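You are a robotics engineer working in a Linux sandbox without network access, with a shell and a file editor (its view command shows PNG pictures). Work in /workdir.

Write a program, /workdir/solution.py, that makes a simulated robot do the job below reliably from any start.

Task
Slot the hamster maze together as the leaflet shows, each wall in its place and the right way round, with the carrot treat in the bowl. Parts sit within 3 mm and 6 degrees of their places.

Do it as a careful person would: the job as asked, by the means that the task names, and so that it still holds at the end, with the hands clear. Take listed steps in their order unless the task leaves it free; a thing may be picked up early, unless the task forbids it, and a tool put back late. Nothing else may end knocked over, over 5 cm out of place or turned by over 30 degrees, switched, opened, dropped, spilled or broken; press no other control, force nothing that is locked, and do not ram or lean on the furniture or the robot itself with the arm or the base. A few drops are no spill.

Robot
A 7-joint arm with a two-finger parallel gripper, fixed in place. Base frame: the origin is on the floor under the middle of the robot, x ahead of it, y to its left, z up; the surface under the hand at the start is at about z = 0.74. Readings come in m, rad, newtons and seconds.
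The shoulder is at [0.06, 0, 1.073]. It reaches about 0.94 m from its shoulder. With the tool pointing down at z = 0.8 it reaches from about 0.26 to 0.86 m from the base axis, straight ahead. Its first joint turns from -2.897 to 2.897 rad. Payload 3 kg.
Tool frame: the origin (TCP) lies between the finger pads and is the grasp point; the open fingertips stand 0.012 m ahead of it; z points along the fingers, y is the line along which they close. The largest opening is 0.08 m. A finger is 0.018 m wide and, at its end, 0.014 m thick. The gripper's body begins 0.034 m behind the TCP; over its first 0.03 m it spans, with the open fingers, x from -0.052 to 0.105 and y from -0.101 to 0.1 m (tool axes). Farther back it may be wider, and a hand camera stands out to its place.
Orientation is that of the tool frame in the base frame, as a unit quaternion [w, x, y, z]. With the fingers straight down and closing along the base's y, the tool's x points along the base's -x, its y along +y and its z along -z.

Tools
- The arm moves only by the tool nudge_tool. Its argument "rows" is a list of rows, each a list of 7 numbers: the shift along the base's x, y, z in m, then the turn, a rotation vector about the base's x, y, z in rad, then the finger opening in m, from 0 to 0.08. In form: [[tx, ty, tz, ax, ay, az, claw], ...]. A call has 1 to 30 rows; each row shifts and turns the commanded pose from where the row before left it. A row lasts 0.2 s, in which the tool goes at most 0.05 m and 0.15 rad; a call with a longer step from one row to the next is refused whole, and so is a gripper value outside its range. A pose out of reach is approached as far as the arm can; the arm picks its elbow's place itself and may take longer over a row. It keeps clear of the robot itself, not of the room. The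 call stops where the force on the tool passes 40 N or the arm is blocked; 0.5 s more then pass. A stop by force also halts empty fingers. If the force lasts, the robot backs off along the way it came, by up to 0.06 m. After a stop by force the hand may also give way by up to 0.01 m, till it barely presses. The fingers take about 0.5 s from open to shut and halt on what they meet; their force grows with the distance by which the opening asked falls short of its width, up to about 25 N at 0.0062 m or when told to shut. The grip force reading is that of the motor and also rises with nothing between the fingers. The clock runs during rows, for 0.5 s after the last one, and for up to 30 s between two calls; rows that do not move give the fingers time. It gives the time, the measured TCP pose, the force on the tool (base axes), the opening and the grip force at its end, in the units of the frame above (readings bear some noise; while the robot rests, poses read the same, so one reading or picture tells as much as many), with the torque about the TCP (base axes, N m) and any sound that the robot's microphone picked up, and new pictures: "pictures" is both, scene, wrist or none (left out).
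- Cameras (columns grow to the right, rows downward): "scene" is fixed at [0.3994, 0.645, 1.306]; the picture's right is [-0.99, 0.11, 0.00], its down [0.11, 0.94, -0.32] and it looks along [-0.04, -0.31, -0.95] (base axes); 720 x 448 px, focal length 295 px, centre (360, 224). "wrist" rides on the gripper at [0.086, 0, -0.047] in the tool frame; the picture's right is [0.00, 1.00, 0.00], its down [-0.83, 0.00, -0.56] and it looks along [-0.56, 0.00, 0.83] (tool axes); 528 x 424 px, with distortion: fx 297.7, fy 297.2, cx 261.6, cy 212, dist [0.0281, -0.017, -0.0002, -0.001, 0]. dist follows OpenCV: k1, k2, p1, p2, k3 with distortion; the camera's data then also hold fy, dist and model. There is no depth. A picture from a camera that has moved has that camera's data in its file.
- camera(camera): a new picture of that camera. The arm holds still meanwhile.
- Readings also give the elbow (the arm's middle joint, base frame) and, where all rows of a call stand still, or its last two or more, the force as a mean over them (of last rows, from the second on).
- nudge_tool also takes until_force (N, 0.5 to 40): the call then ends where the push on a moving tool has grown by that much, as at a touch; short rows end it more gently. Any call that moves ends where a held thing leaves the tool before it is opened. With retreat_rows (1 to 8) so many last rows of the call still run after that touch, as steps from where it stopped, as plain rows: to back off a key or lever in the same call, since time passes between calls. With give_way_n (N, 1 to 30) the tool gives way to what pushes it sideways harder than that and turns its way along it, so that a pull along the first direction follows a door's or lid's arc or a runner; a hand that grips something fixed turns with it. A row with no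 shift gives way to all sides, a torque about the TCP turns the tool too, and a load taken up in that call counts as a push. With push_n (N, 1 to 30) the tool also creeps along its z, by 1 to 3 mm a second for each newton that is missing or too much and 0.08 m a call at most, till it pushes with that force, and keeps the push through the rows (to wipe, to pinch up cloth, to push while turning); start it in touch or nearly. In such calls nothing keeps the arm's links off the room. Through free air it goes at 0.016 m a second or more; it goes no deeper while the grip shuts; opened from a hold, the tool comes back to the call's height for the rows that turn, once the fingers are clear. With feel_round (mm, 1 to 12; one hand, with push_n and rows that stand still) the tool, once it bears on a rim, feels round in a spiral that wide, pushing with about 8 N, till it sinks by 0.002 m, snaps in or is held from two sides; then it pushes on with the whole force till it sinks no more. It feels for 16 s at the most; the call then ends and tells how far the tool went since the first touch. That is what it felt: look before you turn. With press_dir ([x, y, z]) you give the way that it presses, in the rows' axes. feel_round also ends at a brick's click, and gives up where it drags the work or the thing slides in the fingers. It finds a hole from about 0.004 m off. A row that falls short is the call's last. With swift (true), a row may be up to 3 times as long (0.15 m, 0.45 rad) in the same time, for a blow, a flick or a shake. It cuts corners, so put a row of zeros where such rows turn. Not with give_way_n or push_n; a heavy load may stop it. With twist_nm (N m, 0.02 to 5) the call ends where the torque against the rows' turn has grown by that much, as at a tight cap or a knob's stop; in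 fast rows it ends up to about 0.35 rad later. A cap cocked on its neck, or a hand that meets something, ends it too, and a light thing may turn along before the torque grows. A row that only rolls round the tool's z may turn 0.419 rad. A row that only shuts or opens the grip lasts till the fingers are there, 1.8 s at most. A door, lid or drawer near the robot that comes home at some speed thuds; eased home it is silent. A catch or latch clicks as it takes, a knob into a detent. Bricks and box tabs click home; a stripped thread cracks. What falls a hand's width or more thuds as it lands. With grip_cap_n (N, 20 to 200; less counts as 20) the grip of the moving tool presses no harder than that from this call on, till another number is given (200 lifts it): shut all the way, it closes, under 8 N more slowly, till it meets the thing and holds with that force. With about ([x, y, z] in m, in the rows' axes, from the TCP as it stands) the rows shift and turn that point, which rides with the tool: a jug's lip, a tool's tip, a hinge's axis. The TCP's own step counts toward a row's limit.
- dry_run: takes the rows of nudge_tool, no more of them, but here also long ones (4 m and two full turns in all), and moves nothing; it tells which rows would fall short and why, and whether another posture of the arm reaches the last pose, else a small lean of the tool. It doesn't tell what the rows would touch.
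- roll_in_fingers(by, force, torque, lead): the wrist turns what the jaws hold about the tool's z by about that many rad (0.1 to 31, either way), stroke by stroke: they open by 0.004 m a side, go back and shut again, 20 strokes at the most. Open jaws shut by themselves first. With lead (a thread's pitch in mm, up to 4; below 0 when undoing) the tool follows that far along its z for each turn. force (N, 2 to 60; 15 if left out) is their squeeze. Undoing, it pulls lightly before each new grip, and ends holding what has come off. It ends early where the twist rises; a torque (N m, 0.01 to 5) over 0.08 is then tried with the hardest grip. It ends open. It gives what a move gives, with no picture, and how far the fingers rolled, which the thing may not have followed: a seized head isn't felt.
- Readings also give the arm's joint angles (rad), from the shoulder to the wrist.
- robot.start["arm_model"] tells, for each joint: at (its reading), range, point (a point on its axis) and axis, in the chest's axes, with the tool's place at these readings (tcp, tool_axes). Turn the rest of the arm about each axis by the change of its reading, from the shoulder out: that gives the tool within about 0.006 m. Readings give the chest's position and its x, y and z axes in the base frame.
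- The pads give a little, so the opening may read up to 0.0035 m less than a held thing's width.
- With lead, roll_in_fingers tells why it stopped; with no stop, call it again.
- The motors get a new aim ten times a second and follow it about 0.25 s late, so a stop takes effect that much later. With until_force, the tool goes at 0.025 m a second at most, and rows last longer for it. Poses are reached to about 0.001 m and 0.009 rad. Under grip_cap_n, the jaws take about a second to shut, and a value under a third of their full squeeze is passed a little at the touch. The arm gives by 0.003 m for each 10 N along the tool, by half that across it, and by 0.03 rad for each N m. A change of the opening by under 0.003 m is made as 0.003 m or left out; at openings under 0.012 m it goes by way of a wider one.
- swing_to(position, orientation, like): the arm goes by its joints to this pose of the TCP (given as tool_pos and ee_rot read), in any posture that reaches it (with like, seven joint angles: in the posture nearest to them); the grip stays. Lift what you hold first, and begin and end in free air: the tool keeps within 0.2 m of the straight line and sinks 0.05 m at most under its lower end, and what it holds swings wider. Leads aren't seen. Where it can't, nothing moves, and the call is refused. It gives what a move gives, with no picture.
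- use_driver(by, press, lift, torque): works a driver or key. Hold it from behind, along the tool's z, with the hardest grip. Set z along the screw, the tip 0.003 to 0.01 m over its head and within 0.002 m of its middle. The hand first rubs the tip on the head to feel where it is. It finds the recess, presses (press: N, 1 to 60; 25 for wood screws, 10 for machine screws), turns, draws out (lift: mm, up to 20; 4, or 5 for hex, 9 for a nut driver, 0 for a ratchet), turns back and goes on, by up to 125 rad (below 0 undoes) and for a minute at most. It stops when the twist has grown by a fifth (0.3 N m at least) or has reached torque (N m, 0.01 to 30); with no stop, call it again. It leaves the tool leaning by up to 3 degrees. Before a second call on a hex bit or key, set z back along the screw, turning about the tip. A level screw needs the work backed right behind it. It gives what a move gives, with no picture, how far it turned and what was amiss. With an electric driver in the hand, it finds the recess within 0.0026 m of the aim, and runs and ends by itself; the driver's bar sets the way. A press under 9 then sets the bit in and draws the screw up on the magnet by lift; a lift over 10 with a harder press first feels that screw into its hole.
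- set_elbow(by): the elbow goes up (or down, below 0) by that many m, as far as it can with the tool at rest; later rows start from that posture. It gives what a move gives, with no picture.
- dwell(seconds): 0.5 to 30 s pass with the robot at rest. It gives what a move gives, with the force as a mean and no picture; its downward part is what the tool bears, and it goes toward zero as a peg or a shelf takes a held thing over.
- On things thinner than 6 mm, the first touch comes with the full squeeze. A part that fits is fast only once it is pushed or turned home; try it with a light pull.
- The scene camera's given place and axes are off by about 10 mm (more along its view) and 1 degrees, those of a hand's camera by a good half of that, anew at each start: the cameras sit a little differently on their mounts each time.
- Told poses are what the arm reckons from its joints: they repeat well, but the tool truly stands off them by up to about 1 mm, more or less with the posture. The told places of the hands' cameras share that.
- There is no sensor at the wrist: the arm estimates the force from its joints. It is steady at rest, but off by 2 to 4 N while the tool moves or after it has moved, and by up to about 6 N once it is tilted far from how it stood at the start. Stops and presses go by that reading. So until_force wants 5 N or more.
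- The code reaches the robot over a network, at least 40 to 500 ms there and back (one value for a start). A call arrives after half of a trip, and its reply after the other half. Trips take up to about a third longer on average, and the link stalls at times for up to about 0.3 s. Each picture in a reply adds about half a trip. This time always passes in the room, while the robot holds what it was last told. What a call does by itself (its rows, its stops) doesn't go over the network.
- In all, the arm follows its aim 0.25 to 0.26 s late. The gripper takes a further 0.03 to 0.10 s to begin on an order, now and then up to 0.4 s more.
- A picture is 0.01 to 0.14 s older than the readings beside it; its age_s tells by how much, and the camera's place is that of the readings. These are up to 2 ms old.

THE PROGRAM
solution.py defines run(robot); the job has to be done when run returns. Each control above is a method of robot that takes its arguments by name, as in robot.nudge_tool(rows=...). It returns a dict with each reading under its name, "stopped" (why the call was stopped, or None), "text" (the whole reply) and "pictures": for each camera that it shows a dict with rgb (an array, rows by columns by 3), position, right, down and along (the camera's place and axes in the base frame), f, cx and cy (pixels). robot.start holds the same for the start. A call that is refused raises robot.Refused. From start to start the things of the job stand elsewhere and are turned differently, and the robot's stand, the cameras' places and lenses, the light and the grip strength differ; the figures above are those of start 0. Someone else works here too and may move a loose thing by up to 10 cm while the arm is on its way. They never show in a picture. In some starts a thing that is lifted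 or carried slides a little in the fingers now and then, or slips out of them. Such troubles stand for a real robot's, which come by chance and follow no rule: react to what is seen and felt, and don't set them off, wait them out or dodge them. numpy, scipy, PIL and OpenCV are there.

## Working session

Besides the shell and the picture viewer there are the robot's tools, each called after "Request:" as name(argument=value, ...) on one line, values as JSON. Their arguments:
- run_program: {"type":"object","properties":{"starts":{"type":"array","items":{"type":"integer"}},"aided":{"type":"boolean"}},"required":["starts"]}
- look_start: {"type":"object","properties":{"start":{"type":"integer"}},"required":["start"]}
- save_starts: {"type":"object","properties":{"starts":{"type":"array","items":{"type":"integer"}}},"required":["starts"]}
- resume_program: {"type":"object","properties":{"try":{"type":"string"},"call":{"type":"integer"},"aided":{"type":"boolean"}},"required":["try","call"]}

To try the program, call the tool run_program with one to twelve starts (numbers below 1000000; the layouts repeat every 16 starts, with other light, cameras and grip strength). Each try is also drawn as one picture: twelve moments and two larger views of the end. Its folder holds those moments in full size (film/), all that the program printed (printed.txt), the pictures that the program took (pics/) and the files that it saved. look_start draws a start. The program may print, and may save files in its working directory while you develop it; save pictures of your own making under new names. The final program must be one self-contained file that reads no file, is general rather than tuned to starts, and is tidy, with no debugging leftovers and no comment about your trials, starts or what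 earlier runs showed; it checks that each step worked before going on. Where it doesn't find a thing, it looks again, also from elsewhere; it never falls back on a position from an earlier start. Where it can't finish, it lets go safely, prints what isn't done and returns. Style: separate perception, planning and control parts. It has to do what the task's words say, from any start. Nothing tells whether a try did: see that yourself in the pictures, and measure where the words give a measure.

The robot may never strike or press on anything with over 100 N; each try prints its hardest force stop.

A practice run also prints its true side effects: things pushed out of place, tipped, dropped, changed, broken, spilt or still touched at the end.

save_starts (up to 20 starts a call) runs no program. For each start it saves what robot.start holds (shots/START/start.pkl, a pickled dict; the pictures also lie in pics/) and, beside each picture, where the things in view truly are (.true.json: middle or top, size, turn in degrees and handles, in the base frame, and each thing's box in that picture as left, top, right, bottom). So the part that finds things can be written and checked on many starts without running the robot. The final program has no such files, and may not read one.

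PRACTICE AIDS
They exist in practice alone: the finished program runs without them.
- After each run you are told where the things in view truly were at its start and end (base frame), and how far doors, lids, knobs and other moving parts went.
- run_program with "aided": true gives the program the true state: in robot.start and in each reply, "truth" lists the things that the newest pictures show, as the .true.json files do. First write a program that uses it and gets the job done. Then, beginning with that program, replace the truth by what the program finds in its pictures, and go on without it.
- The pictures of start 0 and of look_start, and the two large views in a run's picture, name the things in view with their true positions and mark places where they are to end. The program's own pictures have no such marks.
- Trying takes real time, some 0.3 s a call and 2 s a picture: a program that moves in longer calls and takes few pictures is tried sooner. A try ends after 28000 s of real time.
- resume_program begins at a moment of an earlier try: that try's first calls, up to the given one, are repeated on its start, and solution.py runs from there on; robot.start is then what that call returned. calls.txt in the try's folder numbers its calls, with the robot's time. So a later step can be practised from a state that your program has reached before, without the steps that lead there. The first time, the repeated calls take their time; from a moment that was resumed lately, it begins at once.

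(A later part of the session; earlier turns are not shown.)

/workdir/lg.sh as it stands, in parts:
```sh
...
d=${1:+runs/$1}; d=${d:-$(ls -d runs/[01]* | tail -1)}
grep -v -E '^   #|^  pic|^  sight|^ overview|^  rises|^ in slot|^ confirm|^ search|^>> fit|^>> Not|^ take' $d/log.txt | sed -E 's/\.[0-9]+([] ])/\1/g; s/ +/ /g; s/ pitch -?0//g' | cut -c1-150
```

Request:
run_program(starts=[124,125,126,127,128,129,130,131,132,133,134,135])

```text
start 124: the program ran to its end; ended at 488 s after 299 calls; force stops 0; side effects: none; picture: runs/042_start124/film.png
truly, at the start (base frame, m): green long wall middle [0.353, 0.602, 0.79], turned -45.0 degrees; yellow long wall middle [0.424, 0.672, 0.79], turned -45.0 degrees; blue long wall middle [0.317, 0.566, 0.79], turned -45.0 degrees; brown long wall middle [0.388, 0.637, 0.79], turned -45.0 degrees; brown cross wall middle [0.733, 0.228, 0.784], turned -45.0 degrees; red cross wall middle [0.797, 0.165, 0.784], turned -45.0 degrees; white cross wall middle [0.701, 0.26, 0.784], turned -45.0 degrees; pink cross wall middle [0.765, 0.197, 0.784], turned -45.0 degrees; brown cross wall middle [0.829, 0.133, 0.784], turned -45.0 degrees; green marker post middle [0.228, 0.557, 0.809], turned -45.0 degrees; red marker post middle [0.27, 0.515, 0.809], turned -45.0 degrees; treat bowl middle [0.329, 0.421, 0.762], turned -71.0 degrees; carrot treat middle [0.537, 0.176, 0.756], turned 49.0 degrees; hamster maze work board middle [0.535, 0.384, 0.752], turned -45.0 degrees; maze floor middle [0.559, 0.38, 0.757], turned -45.0 degrees
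truly, at the end (base frame, m): green long wall middle [0.504, 0.324, 0.794], turned -45.0 degrees; yellow long wall middle [0.546, 0.366, 0.794], turned -45.0 degrees; blue long wall middle [0.588, 0.409, 0.794], turned -45.0 degrees; brown long wall middle [0.631, 0.451, 0.794], turned -45.0 degrees; brown cross wall middle [0.483, 0.472, 0.8], turned -45.0 degrees; red cross wall middle [0.525, 0.43, 0.8], turned -45.0 degrees; white cross wall middle [0.568, 0.387, 0.8], turned -45.0 degrees; pink cross wall middle [0.61, 0.345, 0.8], turned -45.0 degrees; brown cross wall middle [0.652, 0.303, 0.8], turned -45.0 degrees; green marker post middle [0.393, 0.39, 0.814], turned -122.0 degrees; red marker post middle [0.546, 0.239, 0.813], turned -122.0 degrees; treat bowl middle [0.589, 0.281, 0.766], turned -72.0 degrees; carrot treat middle [0.588, 0.281, 0.765], turned 45.0 degrees; maze floor middle [0.559, 0.38, 0.757], turned -45.0 degrees; hamster maze work board middle [0.535, 0.384, 0.752], turned -45.0 degrees; leaflet middle [0.772, 0.631, 0.873], turned -48.0 degrees
#299 The maze is complete.
calls [27, 22, 24, 20, 21, 20, 25, 19, 22, 18, 21, 22, 22] pics 105 real 758

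start 125: the program ran to its end; ended at 560 s after 324 calls; force stops 1, the hardest at 40 N; side effects: none; picture: runs/042_start125/film.png
truly, at the start (base frame, m): green long wall middle [0.625, 0.226, 0.79], turned -90.0 degrees; yellow long wall middle [0.725, 0.226, 0.79], turned -90.0 degrees; blue long wall middle [0.575, 0.226, 0.79], turned -90.0 degrees; brown long wall middle [0.675, 0.226, 0.79], turned -90.0 degrees; brown cross wall middle [0.63, -0.307, 0.784], turned -90.0 degrees; red cross wall middle [0.63, -0.397, 0.784], turned -90.0 degrees; white cross wall middle [0.63, -0.262, 0.784], turned -90.0 degrees; pink cross wall middle [0.63, -0.352, 0.784], turned -90.0 degrees; brown cross wall middle [0.63, -0.442, 0.784], turned -90.0 degrees; green marker post middle [0.505, 0.283, 0.809], turned -90.0 degrees; red marker post middle [0.505, 0.223, 0.809], turned -90.0 degrees; treat bowl middle [0.482, 0.169, 0.762], turned -143.0 degrees; carrot treat middle [0.418, -0.195, 0.747], turned 121.0 degrees; maze floor middle [0.614, -0.077, 0.757], turned -90.0 degrees
truly, at the end (base frame, m): green long wall middle [0.535, -0.077, 0.794], turned -90.0 degrees; yellow long wall middle [0.595, -0.077, 0.794], turned -90.0 degrees; blue long wall middle [0.655, -0.077, 0.794], turned -90.0 degrees; brown long wall middle [0.715, -0.077, 0.794], turned -90.0 degrees; brown cross wall middle [0.625, -0.197, 0.8], turned -90.0 degrees; red cross wall middle [0.625, -0.017, 0.8], turned -90.0 degrees; white cross wall middle [0.625, -0.077, 0.8], turned -90.0 degrees; pink cross wall middle [0.625, -0.136, 0.8], turned -90.0 degrees; brown cross wall middle [0.625, 0.043, 0.8], turned -90.0 degrees; green marker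 post middle [0.505, 0.049, 0.813], turned -151.0 degrees; red marker post middle [0.505, -0.167, 0.813], turned -169.0 degrees; treat bowl middle [0.565, -0.167, 0.766], turned -114.0 degrees; carrot treat middle [0.567, -0.168, 0.765], turned 86.0 degrees; maze floor middle [0.614, -0.077, 0.757], turned -90.0 degrees; hamster maze work board middle [0.6, -0.057, 0.752], turned -90.0 degrees; leaflet middle [0.923, -0.163, 0.873], turned -95.0 degrees
#324 The maze is complete.
calls [27, 25, 24, 20, 21, 28, 25, 21, 21, 18, 23, 22, 32] pics 112 real 891

start 126: the program ran to its end; ended at 619 s after 372 calls; force stops 0; side effects: none; picture: runs/042_start126/film.png
truly, at the start (base frame, m): green long wall middle [0.388, 0.496, 0.79], turned -45.0 degrees; yellow long wall middle [0.459, 0.566, 0.79], turned -45.0 degrees; blue long wall middle [0.353, 0.46, 0.79], turned -45.0 degrees; brown long wall middle [0.424, 0.531, 0.79], turned -45.0 degrees; brown cross wall middle [0.769, 0.122, 0.784], turned -45.0 degrees; red cross wall middle [0.832, 0.059, 0.784], turned -45.0 degrees; white cross wall middle [0.737, 0.154, 0.784], turned -45.0 degrees; pink cross wall middle [0.8, 0.091, 0.784], turned -45.0 degrees; brown cross wall middle [0.864, 0.027, 0.784], turned -45.0 degrees; green marker post middle [0.263, 0.451, 0.809], turned -45.0 degrees; red marker post middle [0.305, 0.409, 0.809], turned -45.0 degrees; treat bowl middle [0.321, 0.338, 0.762], turned -21.0 degrees; carrot treat middle [0.518, 0.069, 0.747], turned 143.0 degrees
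truly, at the end (base frame, m): green long wall middle [0.539, 0.218, 0.794], turned -45.0 degrees; yellow long wall middle [0.581, 0.26, 0.794], turned -45.0 degrees; blue long wall middle [0.623, 0.303, 0.794], turned -45.0 degrees; brown long wall middle [0.666, 0.345, 0.794], turned -45.0 degrees; brown cross wall middle [0.517, 0.366, 0.8], turned -45.0 degrees; red cross wall middle [0.56, 0.323, 0.8], turned -45.0 degrees; white cross wall middle [0.602, 0.281, 0.8], turned -45.0 degrees; pink cross wall middle [0.645, 0.24, 0.8], turned -45.0 degrees; brown cross wall middle [0.687, 0.197, 0.8], turned -45.0 degrees; green marker post middle [0.428, 0.285, 0.813], turned -102.0 degrees; red marker post middle [0.581, 0.133, 0.813], turned -101.0 degrees; treat bowl middle [0.624, 0.176, 0.766], turned 9.0 degrees; carrot treat middle [0.623, 0.175, 0.765], turned 135.0 degrees; maze floor middle [0.594, 0.274, 0.757], turned -45.0 degrees; hamster maze work board middle [0.57, 0.278, 0.752], turned -45.0 degrees; leaflet middle [0.837, 0.446, 0.873], turned -46.0 degrees
#260 pink cross wall: it slid in the fingers
#372 The maze is complete.
calls [27, 25, 25, 22, 24, 23, 25, 21, 22, 21, 48, 30, 41] pics 127 real 1042

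start 127: the program ran to its end; ended at 753 s after 452 calls; force stops 0; side effects: none; picture: runs/042_start127/film.png
truly, at the start (base frame, m): green long wall middle [0.317, 0.566, 0.79], turned -45.0 degrees; yellow long wall middle [0.388, 0.637, 0.79], turned -45.0 degrees; blue long wall middle [0.282, 0.531, 0.79], turned -45.0 degrees; brown long wall middle [0.353, 0.602, 0.79], turned -45.0 degrees; brown cross wall middle [0.698, 0.193, 0.784], turned -45.0 degrees; red cross wall middle [0.762, 0.129, 0.784], turned -45.0 degrees; white cross wall middle [0.666, 0.225, 0.784], turned -45.0 degrees; pink cross wall middle [0.73, 0.161, 0.784], turned -45.0 degrees; brown cross wall middle [0.793, 0.098, 0.784], turned -45.0 degrees; green marker post middle [0.192, 0.522, 0.809], turned -45.0 degrees; red marker post middle [0.235, 0.479, 0.809], turned -45.0 degrees; treat bowl middle [0.214, 0.422, 0.762], turned -106.0 degrees; carrot treat middle [0.504, 0.159, 0.756], turned -145.0 degrees; maze floor middle [0.524, 0.344, 0.757], turned -45.0 degrees; hamster maze work board middle [0.5, 0.349, 0.752], turned -45.0 degrees
truly, at the end (base frame, m): green long wall middle [0.468, 0.289, 0.794], turned -45.0 degrees; yellow long wall middle [0.511, 0.331, 0.794], turned -45.0 degrees; blue long wall middle [0.553, 0.374, 0.794], turned -45.0 degrees; brown long wall middle [0.596, 0.416, 0.794], turned -45.0 degrees; brown cross wall middle [0.617, 0.267, 0.8], turned -45.0 degrees; red cross wall middle [0.49, 0.395, 0.8], turned -45.0 degrees; white cross wall middle [0.532, 0.352, 0.8], turned -45.0 degrees; pink cross wall middle [0.575, 0.31, 0.8], turned -45.0 degrees; brown cross wall middle [0.447, 0.437,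 0.8], turned -45.0 degrees; green marker post middle [0.358, 0.358, 0.814], turned -123.0 degrees; red marker post middle [0.51, 0.204, 0.813], turned -123.0 degrees; treat bowl middle [0.553, 0.246, 0.766], turned -136.0 degrees; carrot treat middle [0.553, 0.247, 0.765], turned -135.0 degrees; maze floor middle [0.524, 0.345, 0.757], turned -45.0 degrees; hamster maze work board middle [0.5, 0.349, 0.752], turned -45.0 degrees; leaflet middle [0.77, 0.561, 0.873], turned -62.0 degrees
#288 brown cross wall: the brown cross wall does not go into its place
#356 pink cross wall: it slipped out of the fingers
#452 The maze is complete.
calls [27, 25, 24, 22, 30, 21, 23, 21, 122, 19, 37, 22, 43] pics 159 real 1433

start 128: the program ran to its end; ended at 579 s after 316 calls; force stops 0; side effects: none; picture: runs/042_start128/film.png
truly, at the start (base frame, m): green long wall middle [0.317, 0.566, 0.79], turned -45.0 degrees; yellow long wall middle [0.388, 0.637, 0.79], turned -45.0 degrees; blue long wall middle [0.282, 0.531, 0.79], turned -45.0 degrees; brown long wall middle [0.353, 0.602, 0.79], turned -45.0 degrees; brown cross wall middle [0.698, 0.193, 0.784], turned -45.0 degrees; red cross wall middle [0.762, 0.129, 0.784], turned -45.0 degrees; white cross wall middle [0.666, 0.225, 0.784], turned -45.0 degrees; pink cross wall middle [0.73, 0.161, 0.784], turned -45.0 degrees; brown cross wall middle [0.793, 0.098, 0.784], turned -45.0 degrees; green marker post middle [0.192, 0.522, 0.809], turned -45.0 degrees; red marker post middle [0.235, 0.479, 0.809], turned -45.0 degrees; treat bowl middle [0.281, 0.344, 0.762], turned 171.0 degrees; carrot treat middle [0.507, 0.158, 0.756], turned -131.0 degrees; maze floor middle [0.524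, 0.344, 0.757], turned -45.0 degrees; hamster maze work board middle [0.5, 0.349, 0.752], turned -45.0 degrees
truly, at the end (base frame, m): green long wall middle [0.468, 0.289, 0.794], turned -45.0 degrees; yellow long wall middle [0.511, 0.331, 0.794], turned -45.0 degrees; blue long wall middle [0.553, 0.373, 0.794], turned -45.0 degrees; brown long wall middle [0.596, 0.416, 0.794], turned -45.0 degrees; brown cross wall middle [0.447, 0.437, 0.8], turned -45.0 degrees; red cross wall middle [0.489, 0.394, 0.8], turned -45.0 degrees; white cross wall middle [0.531, 0.352, 0.8], turned -45.0 degrees; pink cross wall middle [0.574, 0.31, 0.8], turned -45.0 degrees; brown cross wall middle [0.617, 0.267, 0.8], turned -45.0 degrees; green marker post middle [0.358, 0.356, 0.814], turned -122.0 degrees; red marker post middle [0.51, 0.203, 0.814], turned -124.0 degrees; treat bowl middle [0.553, 0.246, 0.766], turned 157.0 degrees; carrot treat middle [0.554, 0.247, 0.765], turned -135.0 degrees; maze floor middle [0.524, 0.344, 0.757], turned -45.0 degrees; hamster maze work board middle [0.5, 0.349, 0.752], turned -45.0 degrees; leaflet middle [0.764, 0.547, 0.873], turned -47.0 degrees
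#316 The maze is complete.
calls [27, 22, 26, 20, 18, 21, 26, 21, 22, 21, 22, 31, 23] pics 109 real 909

start 129: the program ran to its end; ended at 562 s after 344 calls; force stops 0; side effects: none; picture: runs/042_start129/film.png
truly, at the start (base frame, m): green long wall middle [0.388, 0.637, 0.79], turned -45.0 degrees; yellow long wall middle [0.459, 0.708, 0.79], turned -45.0 degrees; blue long wall middle [0.353, 0.602, 0.79], turned -45.0 degrees; brown long wall middle [0.424, 0.672, 0.79], turned -45.0 degrees; brown cross wall middle [0.769, 0.264, 0.784], turned -45.0 degrees; red cross wall middle [0.832, 0.2, 0.784], turned -45.0 degrees; white cross wall middle [0.737, 0.296, 0.784], turned -45.0 degrees; pink cross wall middle [0.8, 0.232, 0.784], turned -45.0 degrees; brown cross wall middle [0.864, 0.168, 0.784], turned -45.0 degrees; green marker post middle [0.263, 0.593, 0.809], turned -45.0 degrees; red marker post middle [0.305, 0.55, 0.809], turned -45.0 degrees; treat bowl middle [0.296, 0.435, 0.753], turned 35.0 degrees; carrot treat middle [0.61, 0.161, 0.756], turned 6.0 degrees
truly, at the end (base frame, m): green long wall middle [0.54, 0.36, 0.794], turned -45.0 degrees; yellow long wall middle [0.582, 0.403, 0.794], turned -45.0 degrees; blue long wall middle [0.625, 0.445, 0.794], turned -45.0 degrees; brown long wall middle [0.667, 0.488, 0.794], turned -45.0 degrees; brown cross wall middle [0.688, 0.339, 0.8], turned -45.0 degrees; red cross wall middle [0.561, 0.466, 0.8], turned -45.0 degrees; white cross wall middle [0.603, 0.424, 0.8], turned -45.0 degrees; pink cross wall middle [0.646, 0.381, 0.8], turned -45.0 degrees; brown cross wall middle [0.519, 0.509, 0.8], turned -45.0 degrees; green marker post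 middle [0.429, 0.427, 0.813], turned -124.0 degrees; red marker post middle [0.581, 0.275, 0.813], turned -103.0 degrees; treat bowl middle [0.624, 0.316, 0.766], turned 18.0 degrees; carrot treat middle [0.624, 0.317, 0.765], turned 45.0 degrees; maze floor middle [0.595, 0.415, 0.757], turned -45.0 degrees; hamster maze work board middle [0.571, 0.42, 0.752], turned -45.0 degrees; leaflet middle [0.793, 0.677, 0.873], turned -38.0 degrees
#344 The maze is complete.
calls [27, 25, 25, 21, 20, 47, 26, 21, 20, 21, 21, 32, 22] pics 120 real 951

start 130: the program ran to its end; ended at 1082 s after 548 calls; force stops 1, the hardest at 48 N; side effects: none; picture: runs/042_start130/film.png
truly, at the start (base frame, m): green long wall middle [0.575, 0.176, 0.79], turned -90.0 degrees; yellow long wall middle [0.675, 0.176, 0.79], turned -90.0 degrees; blue long wall middle [0.525, 0.176, 0.79], turned -90.0 degrees; brown long wall middle [0.625, 0.176, 0.79], turned -90.0 degrees; brown cross wall middle [0.58, -0.357, 0.784], turned -90.0 degrees; red cross wall middle [0.58, -0.447, 0.784], turned -90.0 degrees; white cross wall middle [0.58, -0.312, 0.784], turned -90.0 degrees; pink cross wall middle [0.58, -0.402, 0.784], turned -90.0 degrees; brown cross wall middle [0.58, -0.492, 0.784], turned -90.0 degrees; green marker post middle [0.455, 0.233, 0.809], turned -90.0 degrees; red marker post middle [0.455, 0.173, 0.809], turned -90.0 degrees; treat bowl middle [0.369, 0.029, 0.753], turned -140.0 degrees; carrot treat middle [0.403, -0.283, 0.756], turned -6.0 degrees; maze floor middle [0.564, -0.127, 0.757], turned -90.0 degrees; hamster maze work board middle [0.55, -0.107, 0.752], turned -90.0 degrees
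truly, at the end (base frame, m): green long wall middle [0.485, -0.126, 0.794], turned -90.0 degrees; yellow long wall middle [0.545, -0.126, 0.794], turned -90.0 degrees; blue long wall middle [0.605, -0.126, 0.794], turned -90.0 degrees; brown long wall middle [0.665, -0.126, 0.794], turned -90.0 degrees; brown cross wall middle [0.575, -0.246, 0.8], turned -90.0 degrees; red cross wall middle [0.575, -0.066, 0.8], turned -90.0 degrees; white cross wall middle [0.575, -0.126, 0.8], turned -90.0 degrees; pink cross wall middle [0.576, -0.186, 0.8], turned -90.0 degrees; brown cross wall middle [0.575, -0.006, 0.8], turned -90.0 degrees; green marker post middle [0.455, 0.0, 0.813], turned -165.0 degrees; red marker post middle [0.455, -0.216, 0.813], turned -164.0 degrees; treat bowl middle [0.515, -0.217, 0.766], turned -140.0 degrees; carrot treat middle [0.514, -0.216, 0.765], turned 0.0 degrees; maze floor middle [0.564, -0.126, 0.757], turned -90.0 degrees; hamster maze work board middle [0.55, -0.106, 0.752], turned -90.0 degrees; leaflet middle [0.888, -0.159, 0.873], turned -100.0 degrees
#81 blue long wall: it slipped out of the fingers
#100 blue long wall: it slid in the fingers
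#100 blue long wall: no slot can be reached with the blue long wall
#192 blue long wall: it met something on its way
#192 blue long wall: no slot can be reached with the blue long wall
#305 brown long wall: the brown long wall does not go into its place
#548 The maze is complete.
calls [28, 25, 156, 119, 20, 24, 26, 21, 21, 21, 21, 22, 26] pics 189 real 1882

start 131: the program ran to its end; ended at 1754 s after 991 calls; force stops 0; side effects: none; picture: runs/042_start131/film.png
truly, at the start (base frame, m): green long wall middle [0.388, 0.566, 0.79], turned -45.0 degrees; yellow long wall middle [0.459, 0.637, 0.79], turned -45.0 degrees; blue long wall middle [0.353, 0.531, 0.79], turned -45.0 degrees; brown long wall middle [0.424, 0.602, 0.79], turned -45.0 degrees; brown cross wall middle [0.769, 0.193, 0.784], turned -45.0 degrees; red cross wall middle [0.832, 0.129, 0.784], turned -45.0 degrees; white cross wall middle [0.737, 0.225, 0.784], turned -45.0 degrees; pink cross wall middle [0.8, 0.161, 0.784], turned -45.0 degrees; brown cross wall middle [0.864, 0.098, 0.784], turned -45.0 degrees; green marker post middle [0.263, 0.522, 0.809], turned -45.0 degrees; red marker post middle [0.305, 0.479, 0.809], turned -45.0 degrees; treat bowl middle [0.311, 0.359, 0.758], turned -20.0 degrees; carrot treat middle [0.624, 0.034, 0.747], turned -176.0 degrees; hamster maze work board middle [0.571, 0.349, 0.752], turned -45.0 degrees; maze floor middle [0.595, 0.344, 0.757], turned -45.0 degrees
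truly, at the end (base frame, m): green long wall middle [0.389, 0.567, 0.79], turned -45.0 degrees; yellow long wall middle [0.459, 0.637, 0.79], turned -45.0 degrees; blue long wall middle [0.353, 0.531, 0.79], turned -45.0 degrees; brown long wall middle [0.424, 0.602, 0.79], turned -45.0 degrees; brown cross wall middle [0.769, 0.193, 0.784], turned -45.0 degrees; red cross wall middle [0.833, 0.13, 0.784], turned -45.0 degrees; white cross wall middle [0.737, 0.225, 0.784], turned -45.0 degrees; pink cross wall middle [0.801, 0.162, 0.784], turned -45.0 degrees; brown cross wall middle [0.865, 0.098, 0.784], turned -45.0 degrees; green marker post middle [0.263, 0.522, 0.809], turned -45.0 degrees; red marker post middle [0.306, 0.48, 0.809], turned -45.0 degrees; treat bowl middle [0.315, 0.358, 0.759], turned -35.0 degrees; maze floor middle [0.597, 0.346, 0.757], turned -45.0 degrees; hamster maze work board middle [0.571, 0.349, 0.752], turned -45.0 degrees; leaflet middle [0.786, 0.563, 0.873], turned -45.0 degrees
#90 bowl: the bowl does not go into its place
#170 bowl: the bowl does not go into its place
#252 bowl: the bowl does not go into its place
#333 bowl: the bowl does not go into its place
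#415 bowl: the bowl does not go into its place
#496 bowl: the bowl does not go into its place
#578 bowl: the bowl does not go into its place
#658 bowl: the bowl does not go into its place
#739 bowl: the bowl does not go into its place
#819 bowl: the bowl does not go into its place
#901 bowl: the bowl does not go into its place
#983 bowl: the bowl does not go into its place
#991 Not in place: bowl, carrot, blue long wall, brown long wall, green long wall, yellow long wall, white cross wall, red cross wall, brown cross wall, brown cross wall, pink cross wall, red post, green post.
calls [975] pics 283 real 2855

start 132: the program ran to its end; ended at 636 s after 367 calls; force stops 0; side effects: none; picture: runs/042_start132/film.png
truly, at the start (base frame, m): green long wall middle [0.459, 0.496, 0.79], turned -45.0 degrees; yellow long wall middle [0.53, 0.566, 0.79], turned -45.0 degrees; blue long wall middle [0.424, 0.46, 0.79], turned -45.0 degrees; brown long wall middle [0.494, 0.531, 0.79], turned -45.0 degrees; brown cross wall middle [0.839, 0.122, 0.784], turned -45.0 degrees; red cross wall middle [0.903, 0.059, 0.784], turned -45.0 degrees; white cross wall middle [0.808, 0.154, 0.784], turned -45.0 degrees; pink cross wall middle [0.871, 0.091, 0.784], turned -45.0 degrees; brown cross wall middle [0.935, 0.027, 0.784], turned -45.0 degrees; green marker post middle [0.334, 0.451, 0.809], turned -45.0 degrees; red marker post middle [0.376, 0.409, 0.809], turned -45.0 degrees; treat bowl middle [0.453, 0.305, 0.762], turned -140.0 degrees; carrot treat middle [0.733, 0.112, 0.756], turned -51.0 degrees; hamster maze work board middle [0.641, 0.278, 0.752], turned -45.0 degrees; maze floor middle [0.665, 0.274, 0.757], turned -45.0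 degrees
truly, at the end (base frame, m): green long wall middle [0.61, 0.219, 0.794], turned -45.0 degrees; yellow long wall middle [0.653, 0.261, 0.794], turned -45.0 degrees; blue long wall middle [0.695, 0.304, 0.794], turned -45.0 degrees; brown long wall middle [0.737, 0.346, 0.794], turned -45.0 degrees; brown cross wall middle [0.589, 0.367, 0.8], turned -45.0 degrees; red cross wall middle [0.631, 0.325, 0.8], turned -45.0 degrees; white cross wall middle [0.674, 0.282, 0.8], turned -45.0 degrees; pink cross wall middle [0.716, 0.24, 0.8], turned -45.0 degrees; brown cross wall middle [0.759, 0.197, 0.8], turned -45.0 degrees; green marker post middle [0.499, 0.286, 0.813], turned -89.0 degrees; red marker post middle [0.652, 0.133, 0.813], turned -103.0 degrees; treat bowl middle [0.694, 0.175, 0.766], turned -79.0 degrees; carrot treat middle [0.695, 0.174, 0.765], turned -43.0 degrees; maze floor middle [0.665, 0.274, 0.757], turned -45.0 degrees; hamster maze work board middle [0.641, 0.278, 0.752], turned -45.0 degrees; leaflet middle [0.888, 0.497, 0.873], turned -40.0 degrees
#367 The maze is complete.
calls [27, 24, 24, 21, 20, 19, 26, 47, 22, 47, 21, 21, 32] pics 129 real 1061

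start 133: the program ran to its end; ended at 94 s after 56 calls; force stops 0; side effects: maze bowl broken; picture: runs/042_start133/film.png
truly, at the start (base frame, m): green long wall middle [0.424, 0.531, 0.79], turned -45.0 degrees; yellow long wall middle [0.494, 0.602, 0.79], turned -45.0 degrees; blue long wall middle [0.388, 0.496, 0.79], turned -45.0 degrees; brown long wall middle [0.459, 0.566, 0.79], turned -45.0 degrees; brown cross wall middle [0.804, 0.158, 0.784], turned -45.0 degrees; red cross wall middle [0.868, 0.094, 0.784], turned -45.0 degrees; white cross wall middle [0.772, 0.19, 0.784], turned -45.0 degrees; pink cross wall middle [0.836, 0.126, 0.784], turned -45.0 degrees; brown cross wall middle [0.899, 0.062, 0.784], turned -45.0 degrees; green marker post middle [0.298, 0.486, 0.809], turned -45.0 degrees; red marker post middle [0.341, 0.444, 0.809], turned -45.0 degrees; treat bowl middle [0.326, 0.337, 0.757], turned 36.0 degrees; carrot treat middle [0.639, 0.058, 0.756], turned -175.0 degrees
truly, at the end (base frame, m): green long wall middle [0.424, 0.531, 0.79], turned -45.0 degrees; yellow long wall middle [0.494, 0.602, 0.79], turned -45.0 degrees; blue long wall middle [0.388, 0.496, 0.79], turned -45.0 degrees; brown long wall middle [0.459, 0.566, 0.79], turned -45.0 degrees; brown cross wall middle [0.804, 0.158, 0.784], turned -45.0 degrees; red cross wall middle [0.868, 0.094, 0.784], turned -45.0 degrees; white cross wall middle [0.772, 0.19, 0.784], turned -45.0 degrees; pink cross wall middle [0.836, 0.126, 0.784], turned -45.0 degrees; brown cross wall middle [0.899, 0.062, 0.784], turned -45.0 degrees; green marker post middle [0.298, 0.486, 0.809], turned -45.0 degrees; red marker post middle [0.341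, 0.444, 0.809], turned -45.0 degrees; carrot treat middle [0.639, 0.058, 0.756], turned -175.0 degrees; maze floor middle [0.63, 0.309, 0.757], turned -45.0 degrees; hamster maze work board middle [0.606, 0.313, 0.752], turned -45.0 degrees; leaflet middle [0.867, 0.498, 0.873], turned -51.0 degrees
#30 bowl: it slipped out of the fingers
#53 bowl: the bowl was not found
#56 Not in place: bowl, carrot, blue long wall, brown long wall, green long wall, yellow long wall, white cross wall, red cross wall, brown cross wall, brown cross wall, pink cross wall, red post, green post.
calls [40] pics 23 real 95

start 134: the program ran to its end; ended at 533 s after 332 calls; force stops 0; side effects: none; picture: runs/042_start134/film.png
truly, at the start (base frame, m): green long wall middle [0.424, 0.531, 0.79], turned -45.0 degrees; yellow long wall middle [0.494, 0.602, 0.79], turned -45.0 degrees; blue long wall middle [0.388, 0.496, 0.79], turned -45.0 degrees; brown long wall middle [0.459, 0.566, 0.79], turned -45.0 degrees; brown cross wall middle [0.804, 0.158, 0.784], turned -45.0 degrees; red cross wall middle [0.868, 0.094, 0.784], turned -45.0 degrees; white cross wall middle [0.772, 0.189, 0.784], turned -45.0 degrees; pink cross wall middle [0.836, 0.126, 0.784], turned -45.0 degrees; brown cross wall middle [0.899, 0.062, 0.784], turned -45.0 degrees; green marker post middle [0.298, 0.486, 0.809], turned -45.0 degrees; red marker post middle [0.341, 0.444, 0.809], turned -45.0 degrees; treat bowl middle [0.317, 0.345, 0.757], turned 131.0 degrees; carrot treat middle [0.622, 0.081, 0.756], turned 142.0 degrees; hamster maze work board middle [0.606, 0.313, 0.752], turned -45.0 degrees; maze floor middle [0.63, 0.309, 0.757], turned -45.0 degrees
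truly, at the end (base frame, m): green long wall middle [0.575, 0.254, 0.794], turned -45.0 degrees; yellow long wall middle [0.617, 0.296, 0.794], turned -45.0 degrees; blue long wall middle [0.659, 0.339, 0.794], turned -45.0 degrees; brown long wall middle [0.702, 0.381, 0.794], turned -45.0 degrees; brown cross wall middle [0.553, 0.402, 0.8], turned -45.0 degrees; red cross wall middle [0.596, 0.359, 0.8], turned -45.0 degrees; white cross wall middle [0.638, 0.317, 0.8], turned -45.0 degrees; pink cross wall middle [0.681, 0.275, 0.8], turned -45.0 degrees; brown cross wall middle [0.722, 0.233, 0.8], turned -45.0 degrees; green marker post middle [0.464, 0.321, 0.813], turned -88.0 degrees; red marker post middle [0.617, 0.168, 0.813], turned -102.0 degrees; treat bowl middle [0.659, 0.21, 0.766], turned 171.0 degrees; carrot treat middle [0.66, 0.211, 0.765], turned 135.0 degrees; maze floor middle [0.63, 0.309, 0.757], turned -45.0 degrees; hamster maze work board middle [0.606, 0.313, 0.752], turned -45.0 degrees; leaflet middle [0.834, 0.507, 0.873], turned -49.0 degrees
#332 The maze is complete.
calls [29, 25, 24, 20, 18, 33, 22, 19, 22, 21, 21, 40, 22] pics 115 real 851

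start 135: the program ran to its end; ended at 511 s after 305 calls; force stops 0; side effects: none; picture: runs/042_start135/film.png
truly, at the start (base frame, m): green long wall middle [0.388, 0.566, 0.79], turned -45.0 degrees; yellow long wall middle [0.459, 0.637, 0.79], turned -45.0 degrees; blue long wall middle [0.353, 0.531, 0.79], turned -45.0 degrees; brown long wall middle [0.424, 0.602, 0.79], turned -45.0 degrees; brown cross wall middle [0.769, 0.193, 0.784], turned -45.0 degrees; red cross wall middle [0.832, 0.129, 0.784], turned -45.0 degrees; white cross wall middle [0.737, 0.225, 0.784], turned -45.0 degrees; pink cross wall middle [0.8, 0.161, 0.784], turned -45.0 degrees; brown cross wall middle [0.864, 0.098, 0.784], turned -45.0 degrees; green marker post middle [0.263, 0.522, 0.809], turned -45.0 degrees; red marker post middle [0.305, 0.479, 0.809], turned -45.0 degrees; treat bowl middle [0.35, 0.445, 0.762], turned 90.0 degrees; carrot treat middle [0.618, 0.075, 0.756], turned -4.0 degrees; hamster maze work board middle [0.571, 0.349, 0.752], turned -45.0 degrees; maze floor middle [0.595, 0.344, 0.757], turned -45.0 degrees
truly, at the end (base frame, m): green long wall middle [0.539, 0.288, 0.794], turned -45.0 degrees; yellow long wall middle [0.582, 0.331, 0.794], turned -45.0 degrees; blue long wall middle [0.624, 0.373, 0.794], turned -45.0 degrees; brown long wall middle [0.667, 0.415, 0.794], turned -45.0 degrees; brown cross wall middle [0.688, 0.267, 0.8], turned -45.0 degrees; red cross wall middle [0.56, 0.394, 0.8], turned -45.0 degrees; white cross wall middle [0.603, 0.352, 0.8], turned -45.0 degrees; pink cross wall middle [0.645, 0.309, 0.8], turned -45.0 degrees; brown cross wall middle [0.517, 0.437, 0.8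], turned -45.0 degrees; green marker post middle [0.429, 0.356, 0.813], turned -124.0 degrees; red marker post middle [0.581, 0.204, 0.813], turned -101.0 degrees; treat bowl middle [0.623, 0.246, 0.766], turned 30.0 degrees; carrot treat middle [0.625, 0.247, 0.765], turned 45.0 degrees; maze floor middle [0.595, 0.344, 0.757], turned -45.0 degrees; hamster maze work board middle [0.571, 0.349, 0.752], turned -45.0 degrees; leaflet middle [0.807, 0.573, 0.873], turned -41.0 degrees
#305 The maze is complete.
calls [28, 25, 24, 20, 18, 18, 25, 22, 22, 21, 21, 21, 22] pics 106 real 847
```

```bash
cd /workdir; for s in 133 131 134; do echo "--- $s"; awk '/^== bowl/,/^== carrot/' runs/042_start$s/log.txt | sed -E 's/ +/ /g; s/ q3 [-0-9.]+//' | cut -c1-140 | grep -v "nudge.*gap 7[0-9]\|nudge.*gap 80" | head -$([ $s = 131 ] && echo 34 || echo 24); done; ls -la runs/042_start13[134]/log.pkl
```

```text
--- 133
== bowl (call 16)
 locate pic10 0.74 c[-235. -195.1 -7.2] yaw 0.9 roll 20.0 pitch -0.0
 found pic10 c[-235. -195.1 -7.2] yaw 0.9 roll 20.0 pitch -0.0 
 take c[-235. -195.1 -7.2] yaw 0.9 roll 20.0 pitch -0.0 hold [ 0. 0. 26.5] lean -0 
 #23 nudge t46 at[-233.9 -199.9 46.2] off[ 1.1 -0.3 -0.7] [-0.1 -0.2 -0. ] F[1.6 1.3 1.1] gap 49.9 
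 #25 nudge t46 at[-234.3 -199.8 34.6] off[ 1.2 0.3 -0.8] [-0.1 -0.2 -0. ] F[0.7 3.4 0.5] gap 49.9 
 #26 nudge t48 at[-234.7 -199.5 4.6] off[ 0.8 0.6 -0.8] [-0.2 -0.1 -0.1] F[1.1 3. 0.6] gap 49.9 
 #27 nudge t50 at[-234.1 -200.7 4.8] off[ 1.5 -0.6 -0.6] [-0. -0.1 -0. ] F[ 0.8 3.2 -0.1] gap 33.0 
 #29 nudge t51 at[-234. -200.1 19.6] off[ 1.5 0.1 -0.8] [-0. -0.1 -0. ] F[ 1.1 1.3 -1. ] gap 33.0 
 #30 nudge t52 at[-228.4 -196.7 61.2] off[-318.6 -147.6 7. ] [ 18.1 7.9 -43.2] F[-0.3 -0.6 -0.3] gap 0.0 row 4: the held thing left the tool
>> bowl: it slipped out of the fingers
 #31 nudge t53 at[-228.8 -196.6 61.3] off[-0.4 0.1 0.1] [ 0.1 -0. -0. ] F[-0.1 -0.5 0.8] gap 20.0 heard: crash
 #32 nudge t56 at[-227.8 -197.6 159.9] off[ 0.6 -0.9 -0.1] [ 0.1 -0. -0. ] F[ 2.3 -0.1 -0.7] gap 20.0 
 #33 nudge t58 at[-219.9 -199.2 202.5] off[ 0.1 0. -0.7] [ 0.1 -0.2 -0.1] F[ 0.7 1.8 -1.4] gap 20.0 
 #35 nudge t61 at[-419.7 -199.4 203.5] off[ 0.3 -0.2 0.3] [ 0.2 -0.1 -0.1] F[0. 0. 1.2] gap 20.0 
 #37 nudge t65 at[ 0.2 -199.6 203.2] off[ 0.2 -0.4 -0. ] [ 0.1 -0. -0. ] F[0.2 0.2 0.9] gap 20.0 
 #38 set_e t66 at[ 0.2 -199.7 202.7] off[ 0.2 -0.5 -0.5] [ 0. 0.1 -0. ] F[ 0.7 1. -1.4] gap 20.0 out of reach, approached as far as the arm 
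 #40 nudge t70 at[-220. 0.2 203.1] off[ 0. -0.6 -0.1] [ 0.1 0.1 -0. ] F[1.1 0.1 0.7] gap 20.0 
 #42 nudge t73 at[-420. 0.1 203.4] off[-0. -0.7 0.2] [ 0.1 0.1 -0. ] F[-0.3 -0.6 1.7] gap 20.0 
 #44 nudge t77 at[ 0.1 0. 202.7] off[ 0.1 -0.8 -0.5] [ 0.1 0.1 -0. ] F[-2.3 1.4 -0.5] gap 20.0 
 #46 nudge t80 at[ 170.3 -200.1 203.6] off[ 0.3 -0.9 0.4] [ 0.1 0.1 -0. ] F[0.6 0.8 0.8] gap 20.0 
 #48 nudge t83 at[170.2 -0.1 202.8] off[ 0.2 -0.9 -0.4] [ 0.1 0.1 -0. ] F[-1. 0.6 1.3] gap 20.0 
 #50 nudge t86 at[ 380.2 -200. 203. ] off[ 0.2 -0.8 -0.2] [ 0.1 0.1 -0. ] F[-0.6 0.3 -0.4] gap 20.0 
 #52 nudge t88 at[330.1 -55.6 202.5] off[ 0.4 -0.8 -0.7] [ 0.1 0.2 -0. ] F[-0.6 -0.1 1.1] gap 20.0 
--- 131
== bowl (call 16)
 locate pic10 0.78 c[-211.3 -250.6 -6.8] yaw 1.0 roll 26.9 pitch -0.0
 found pic10 c[-211.3 -250.6 -6.8] yaw 1.0 roll 26.9 pitch -0.0 
 take c[-211.3 -250.6 -6.8] yaw 1.0 roll 26.9 pitch -0.0 hold [ 0. 2.1 28.4] lean -15 
 #23 nudge t51 at[-212.1 -256.3 49. ] off[-0.9 -0.8 -0.4] [0.2 0.3 0.1] F[-0.2 -1.3 -2.5] gap 49.9 
 #25 nudge t53 at[-211.9 -256. 37.1] off[-0.7 -0.3 -0.6] [0. 0.2 0.1] F[ 0.4 -0.2 -0.6] gap 49.9 
 #26 nudge t55 at[-212.1 -256.1 7.9] off[-0.9 -0.4 0.2] [0.2 0.3 0.1] F[ 0.2 -0.4 -2. ] gap 49.9 
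 #27 nudge t57 at[-212. -256.2 7.8] off[-0.8 -0.4 0.1] [0. 0.2 0.1] F[ 0.3 0.1 -1.3] gap 33.1 
 #29 nudge t58 at[-211.8 -256.6 22.4] off[-0.6 -0.9 -0.3] [0. 0.2 0.1] F[ 1.1 -0.4 -1.7] gap 33.1 
 #30 nudge t62 at[ 87.7 -48.1 54.9] off[-0.6 -0.8 -0.2] [-0.1 -0.1 -0.1] F[ 0.9 -2.3 -0.7] gap 33.1 
 pic13 measure 0.55 True slid [-1. -0.2 -0.1] [ 1. -1.5 0.3]
 sight c[ 88.8 -49. 39.3] yaw 134.9 roll -1.0 pitch -1.4 
 #32 nudge t66 at[ 88.4 -47.5 32.9] off[-0.9 -0.7 -0.3] [ 0.1 -0.1 -0.2] F[ 1. -1.7 -0.4] gap 33.1 
 pic14 measure 0.58 True slid [-1. -0.2 -0.1] [ 0.9 -1.3 0.3]
 sight c[ 89.6 -48.8 17.7] yaw 134.9 roll -0.1 pitch 0.0 
 #34 nudge t70 at[ 88.9 -48.5 33. ] off[-0.8 -1.5 -0. ] [ 0.1 -0.1 -0.2] F[ 0.9 -1. -0.8] gap 33.1 
 pic15 measure 0.63 True slid [-0.9 -0.1 -0.3] [ 0.9 -1.4 0.2]
 sight c[ 90.2 -49.7 17.8] yaw 134.9 roll -0.0 pitch -0.1 
 #36 nudge t73 at[ 89. -46.9 32.8] off[-0.5 -0.6 0.1] [ 0.2 -0.1 0.2] F[ 1.9 -0.9 -1.1] gap 33.1 
 #37 nudge t75 at[ 89.2 -46.5 28.9] off[-0.3 -0.2 18.9] [ 0.2 -0.1 0.2] F[ 2.3 -1.6 -1.4] gap 33.1 TOUCH
 rises [13.9 13.9]
 #38 nudge t77 at[ 89.2 -46.2 28.9] off[-0. 0.3 -0. ] [0.1 0. 0. ] F[ 2.5 -0.5 4.6] gap 33.1 
 #39 nudge t78 at[ 89.3 -46.3 28.7] off[ 0.1 -0.1 18.7] [-0.1 -0. -0. ] F[ 1. -0.3 0. ] gap 33.1 TOUCH
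 rises [13.7 13.7]
 #40 nudge t80 at[ 88.8 -47.1 34.8] off[-0.5 -0.8 -0.2] [ 0. -0. -0.] F[ 0.5 -1.6 -1.2] gap 33.1 
 pic16 measure 0.62 True slid [-1.1 -0. -0.5] [ 0.8 -2.1 0.2]
 sight c[ 89.9 -48.6 19.8] yaw 135.4 roll 0.0 pitch -0.8 
 #42 nudge t83 at[ 88.8 -46.9 32.2] off[-0.5 -0.4 -0.5] [0.2 0.3 0. ] F[ 1.2 -0.8 -1.1] gap 33.1 
 pic17 measure 0.61 True slid [-1.2 0. -0.3] [ 0.5 -1.8 0.1]
 sight c[ 90.1 -48.5 17.2] yaw 134.9 roll 0.4 pitch 0.0 
 #44 nudge t86 at[ 88.6 -48.1 32.4] off[-0.5 -1. -0.6] [ 0.2 0.2 -0.1] F[ 1.7 -0.6 -0.7] gap 33.1 
 pic18 measure 0.59 True slid [-1.1 0. -0.4] [ 0.6 -1.9 0.2]
 sight c[ 90. -49.5 17.5] yaw 134.9 roll -0.1 pitch 0.1 
 #46 nudge t90 at[ 88.6 -48.1 32.4] off[-0.6 -1.5 -0.6] [ 0.2 -0. -0.2] F[ 1.8 -0.6 -0.7] gap 33.1 
--- 134
== bowl (call 16)
 locate pic10 0.55 c[-247. -194.3 -7.4] yaw 3.0 roll 28.7 pitch -0.0
 found pic10 c[-247. -194.3 -7.4] yaw 3.0 roll 28.7 pitch -0.0 
 take c[-247. -194.3 -7.4] yaw 3.0 roll 28.7 pitch -0.0 hold [ 0. 2.1 28.4] lean -15 
 #23 nudge t48 at[-246.1 -199.9 48.4] off[ 0.7 -0.2 -0.2] [-0.1 -0.1 -0. ] F[0.9 1.1 0.9] gap 50.2 
 #25 nudge t48 at[-246. -199.9 36.6] off[ 1. 0.1 -0. ] [-0.1 -0.1 -0. ] F[-0.1 -0.1 2. ] gap 50.2 
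 #26 nudge t50 at[-246.3 -200.4 6.4] off[ 0.7 -0.5 -0.2] [-0. 0. 0.1] F[-0.8 0.6 1.3] gap 50.2 
 #27 nudge t52 at[-246.3 -200.4 6.4] off[ 0.7 -0.5 -0.2] [-0. 0. 0.1] F[-0.7 0.6 1.3] gap 32.7 
 #29 nudge t53 at[-246.2 -200.7 21.2] off[ 0.8 -0.8 -0.4] [-0.1 -0.1 -0. ] F[-0.8 1.8 -0.5] gap 32.7 
 #30 nudge t57 at[ 89.8 -48.1 56.2] off[ 1.2 -0.5 -0.2] [-0. 0.1 0.2] F[-0.8 0.1 1.1] gap 32.7 
 pic13 measure 0.44 True slid [2.4 0.4 1.5] [-0.6 10.5 -0.1]
 sight c[ 91.3 -49.6 40.7] yaw 135.0 roll 0.6 pitch 10.5 
 #32 nudge t60 at[ 90.2 -50.2 33.5] off[ 0.9 -0.9 0. ] [ 0.2 -0.2 0.1] F[0.1 0.9 1. ] gap 32.7 
 pic14 measure 0.49 True slid [2.5 0.9 1.3] [-1.5 10.3 -0.3]
 sight c[ 89.8 -49.4 17.7] yaw 135.1 roll 0.4 pitch -0.2 
 #34 nudge t63 at[ 90.1 -49.2 33.3] off[ 0.8 -0.3 0. ] [-0. 0.2 0.2] F[0.1 0.1 0.3] gap 32.7 
 pic15 measure 0.51 True slid [3.2 0.7 0.3] [-1.2 9.6 -0.2]
 sight c[ 90.4 -48.9 18.7] yaw 135.1 roll 0.2 pitch -0.8 
 #36 nudge t66 at[ 90.1 -49.2 32. ] off[ 1.2 -0.3 -0.1] [0.1 0. 0.3] F[ 0.9 -0.3 0.9] gap 32.7 
 #37 nudge t68 at[ 89.1 -49. 22. ] off[ 0.3 -0.1 10.7] [0.1 0.2 0.3] F[-1.1 1.1 1.3] gap 32.7 TOUCH
 rises [5.7 5.7]
 #38 nudge t70 at[ 89.2 -49.1 16.9] off[ 0.1 -0.1 -5.1] [ 0. -0.1 0. ] F[-1.8 2.3 2.3] gap 32.7 
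 #39 nudge t72 at[ 89.2 -48.9 15.6] off[-0.1 0.2 4.3] [ 0. -0.1 0. ] F[-0.3 0.4 0.5] gap 32.7 TOUCH
 rises [-0.7 -0.7]
-rw-r--r-- 1 agent agent 81942538 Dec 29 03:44 runs/042_start131/log.pkl
-rw-r--r-- 1 agent agent  8033130 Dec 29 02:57 runs/042_start133/log.pkl
-rw-r--r-- 1 agent agent 38218245 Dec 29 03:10 runs/042_start134/log.pkl
```

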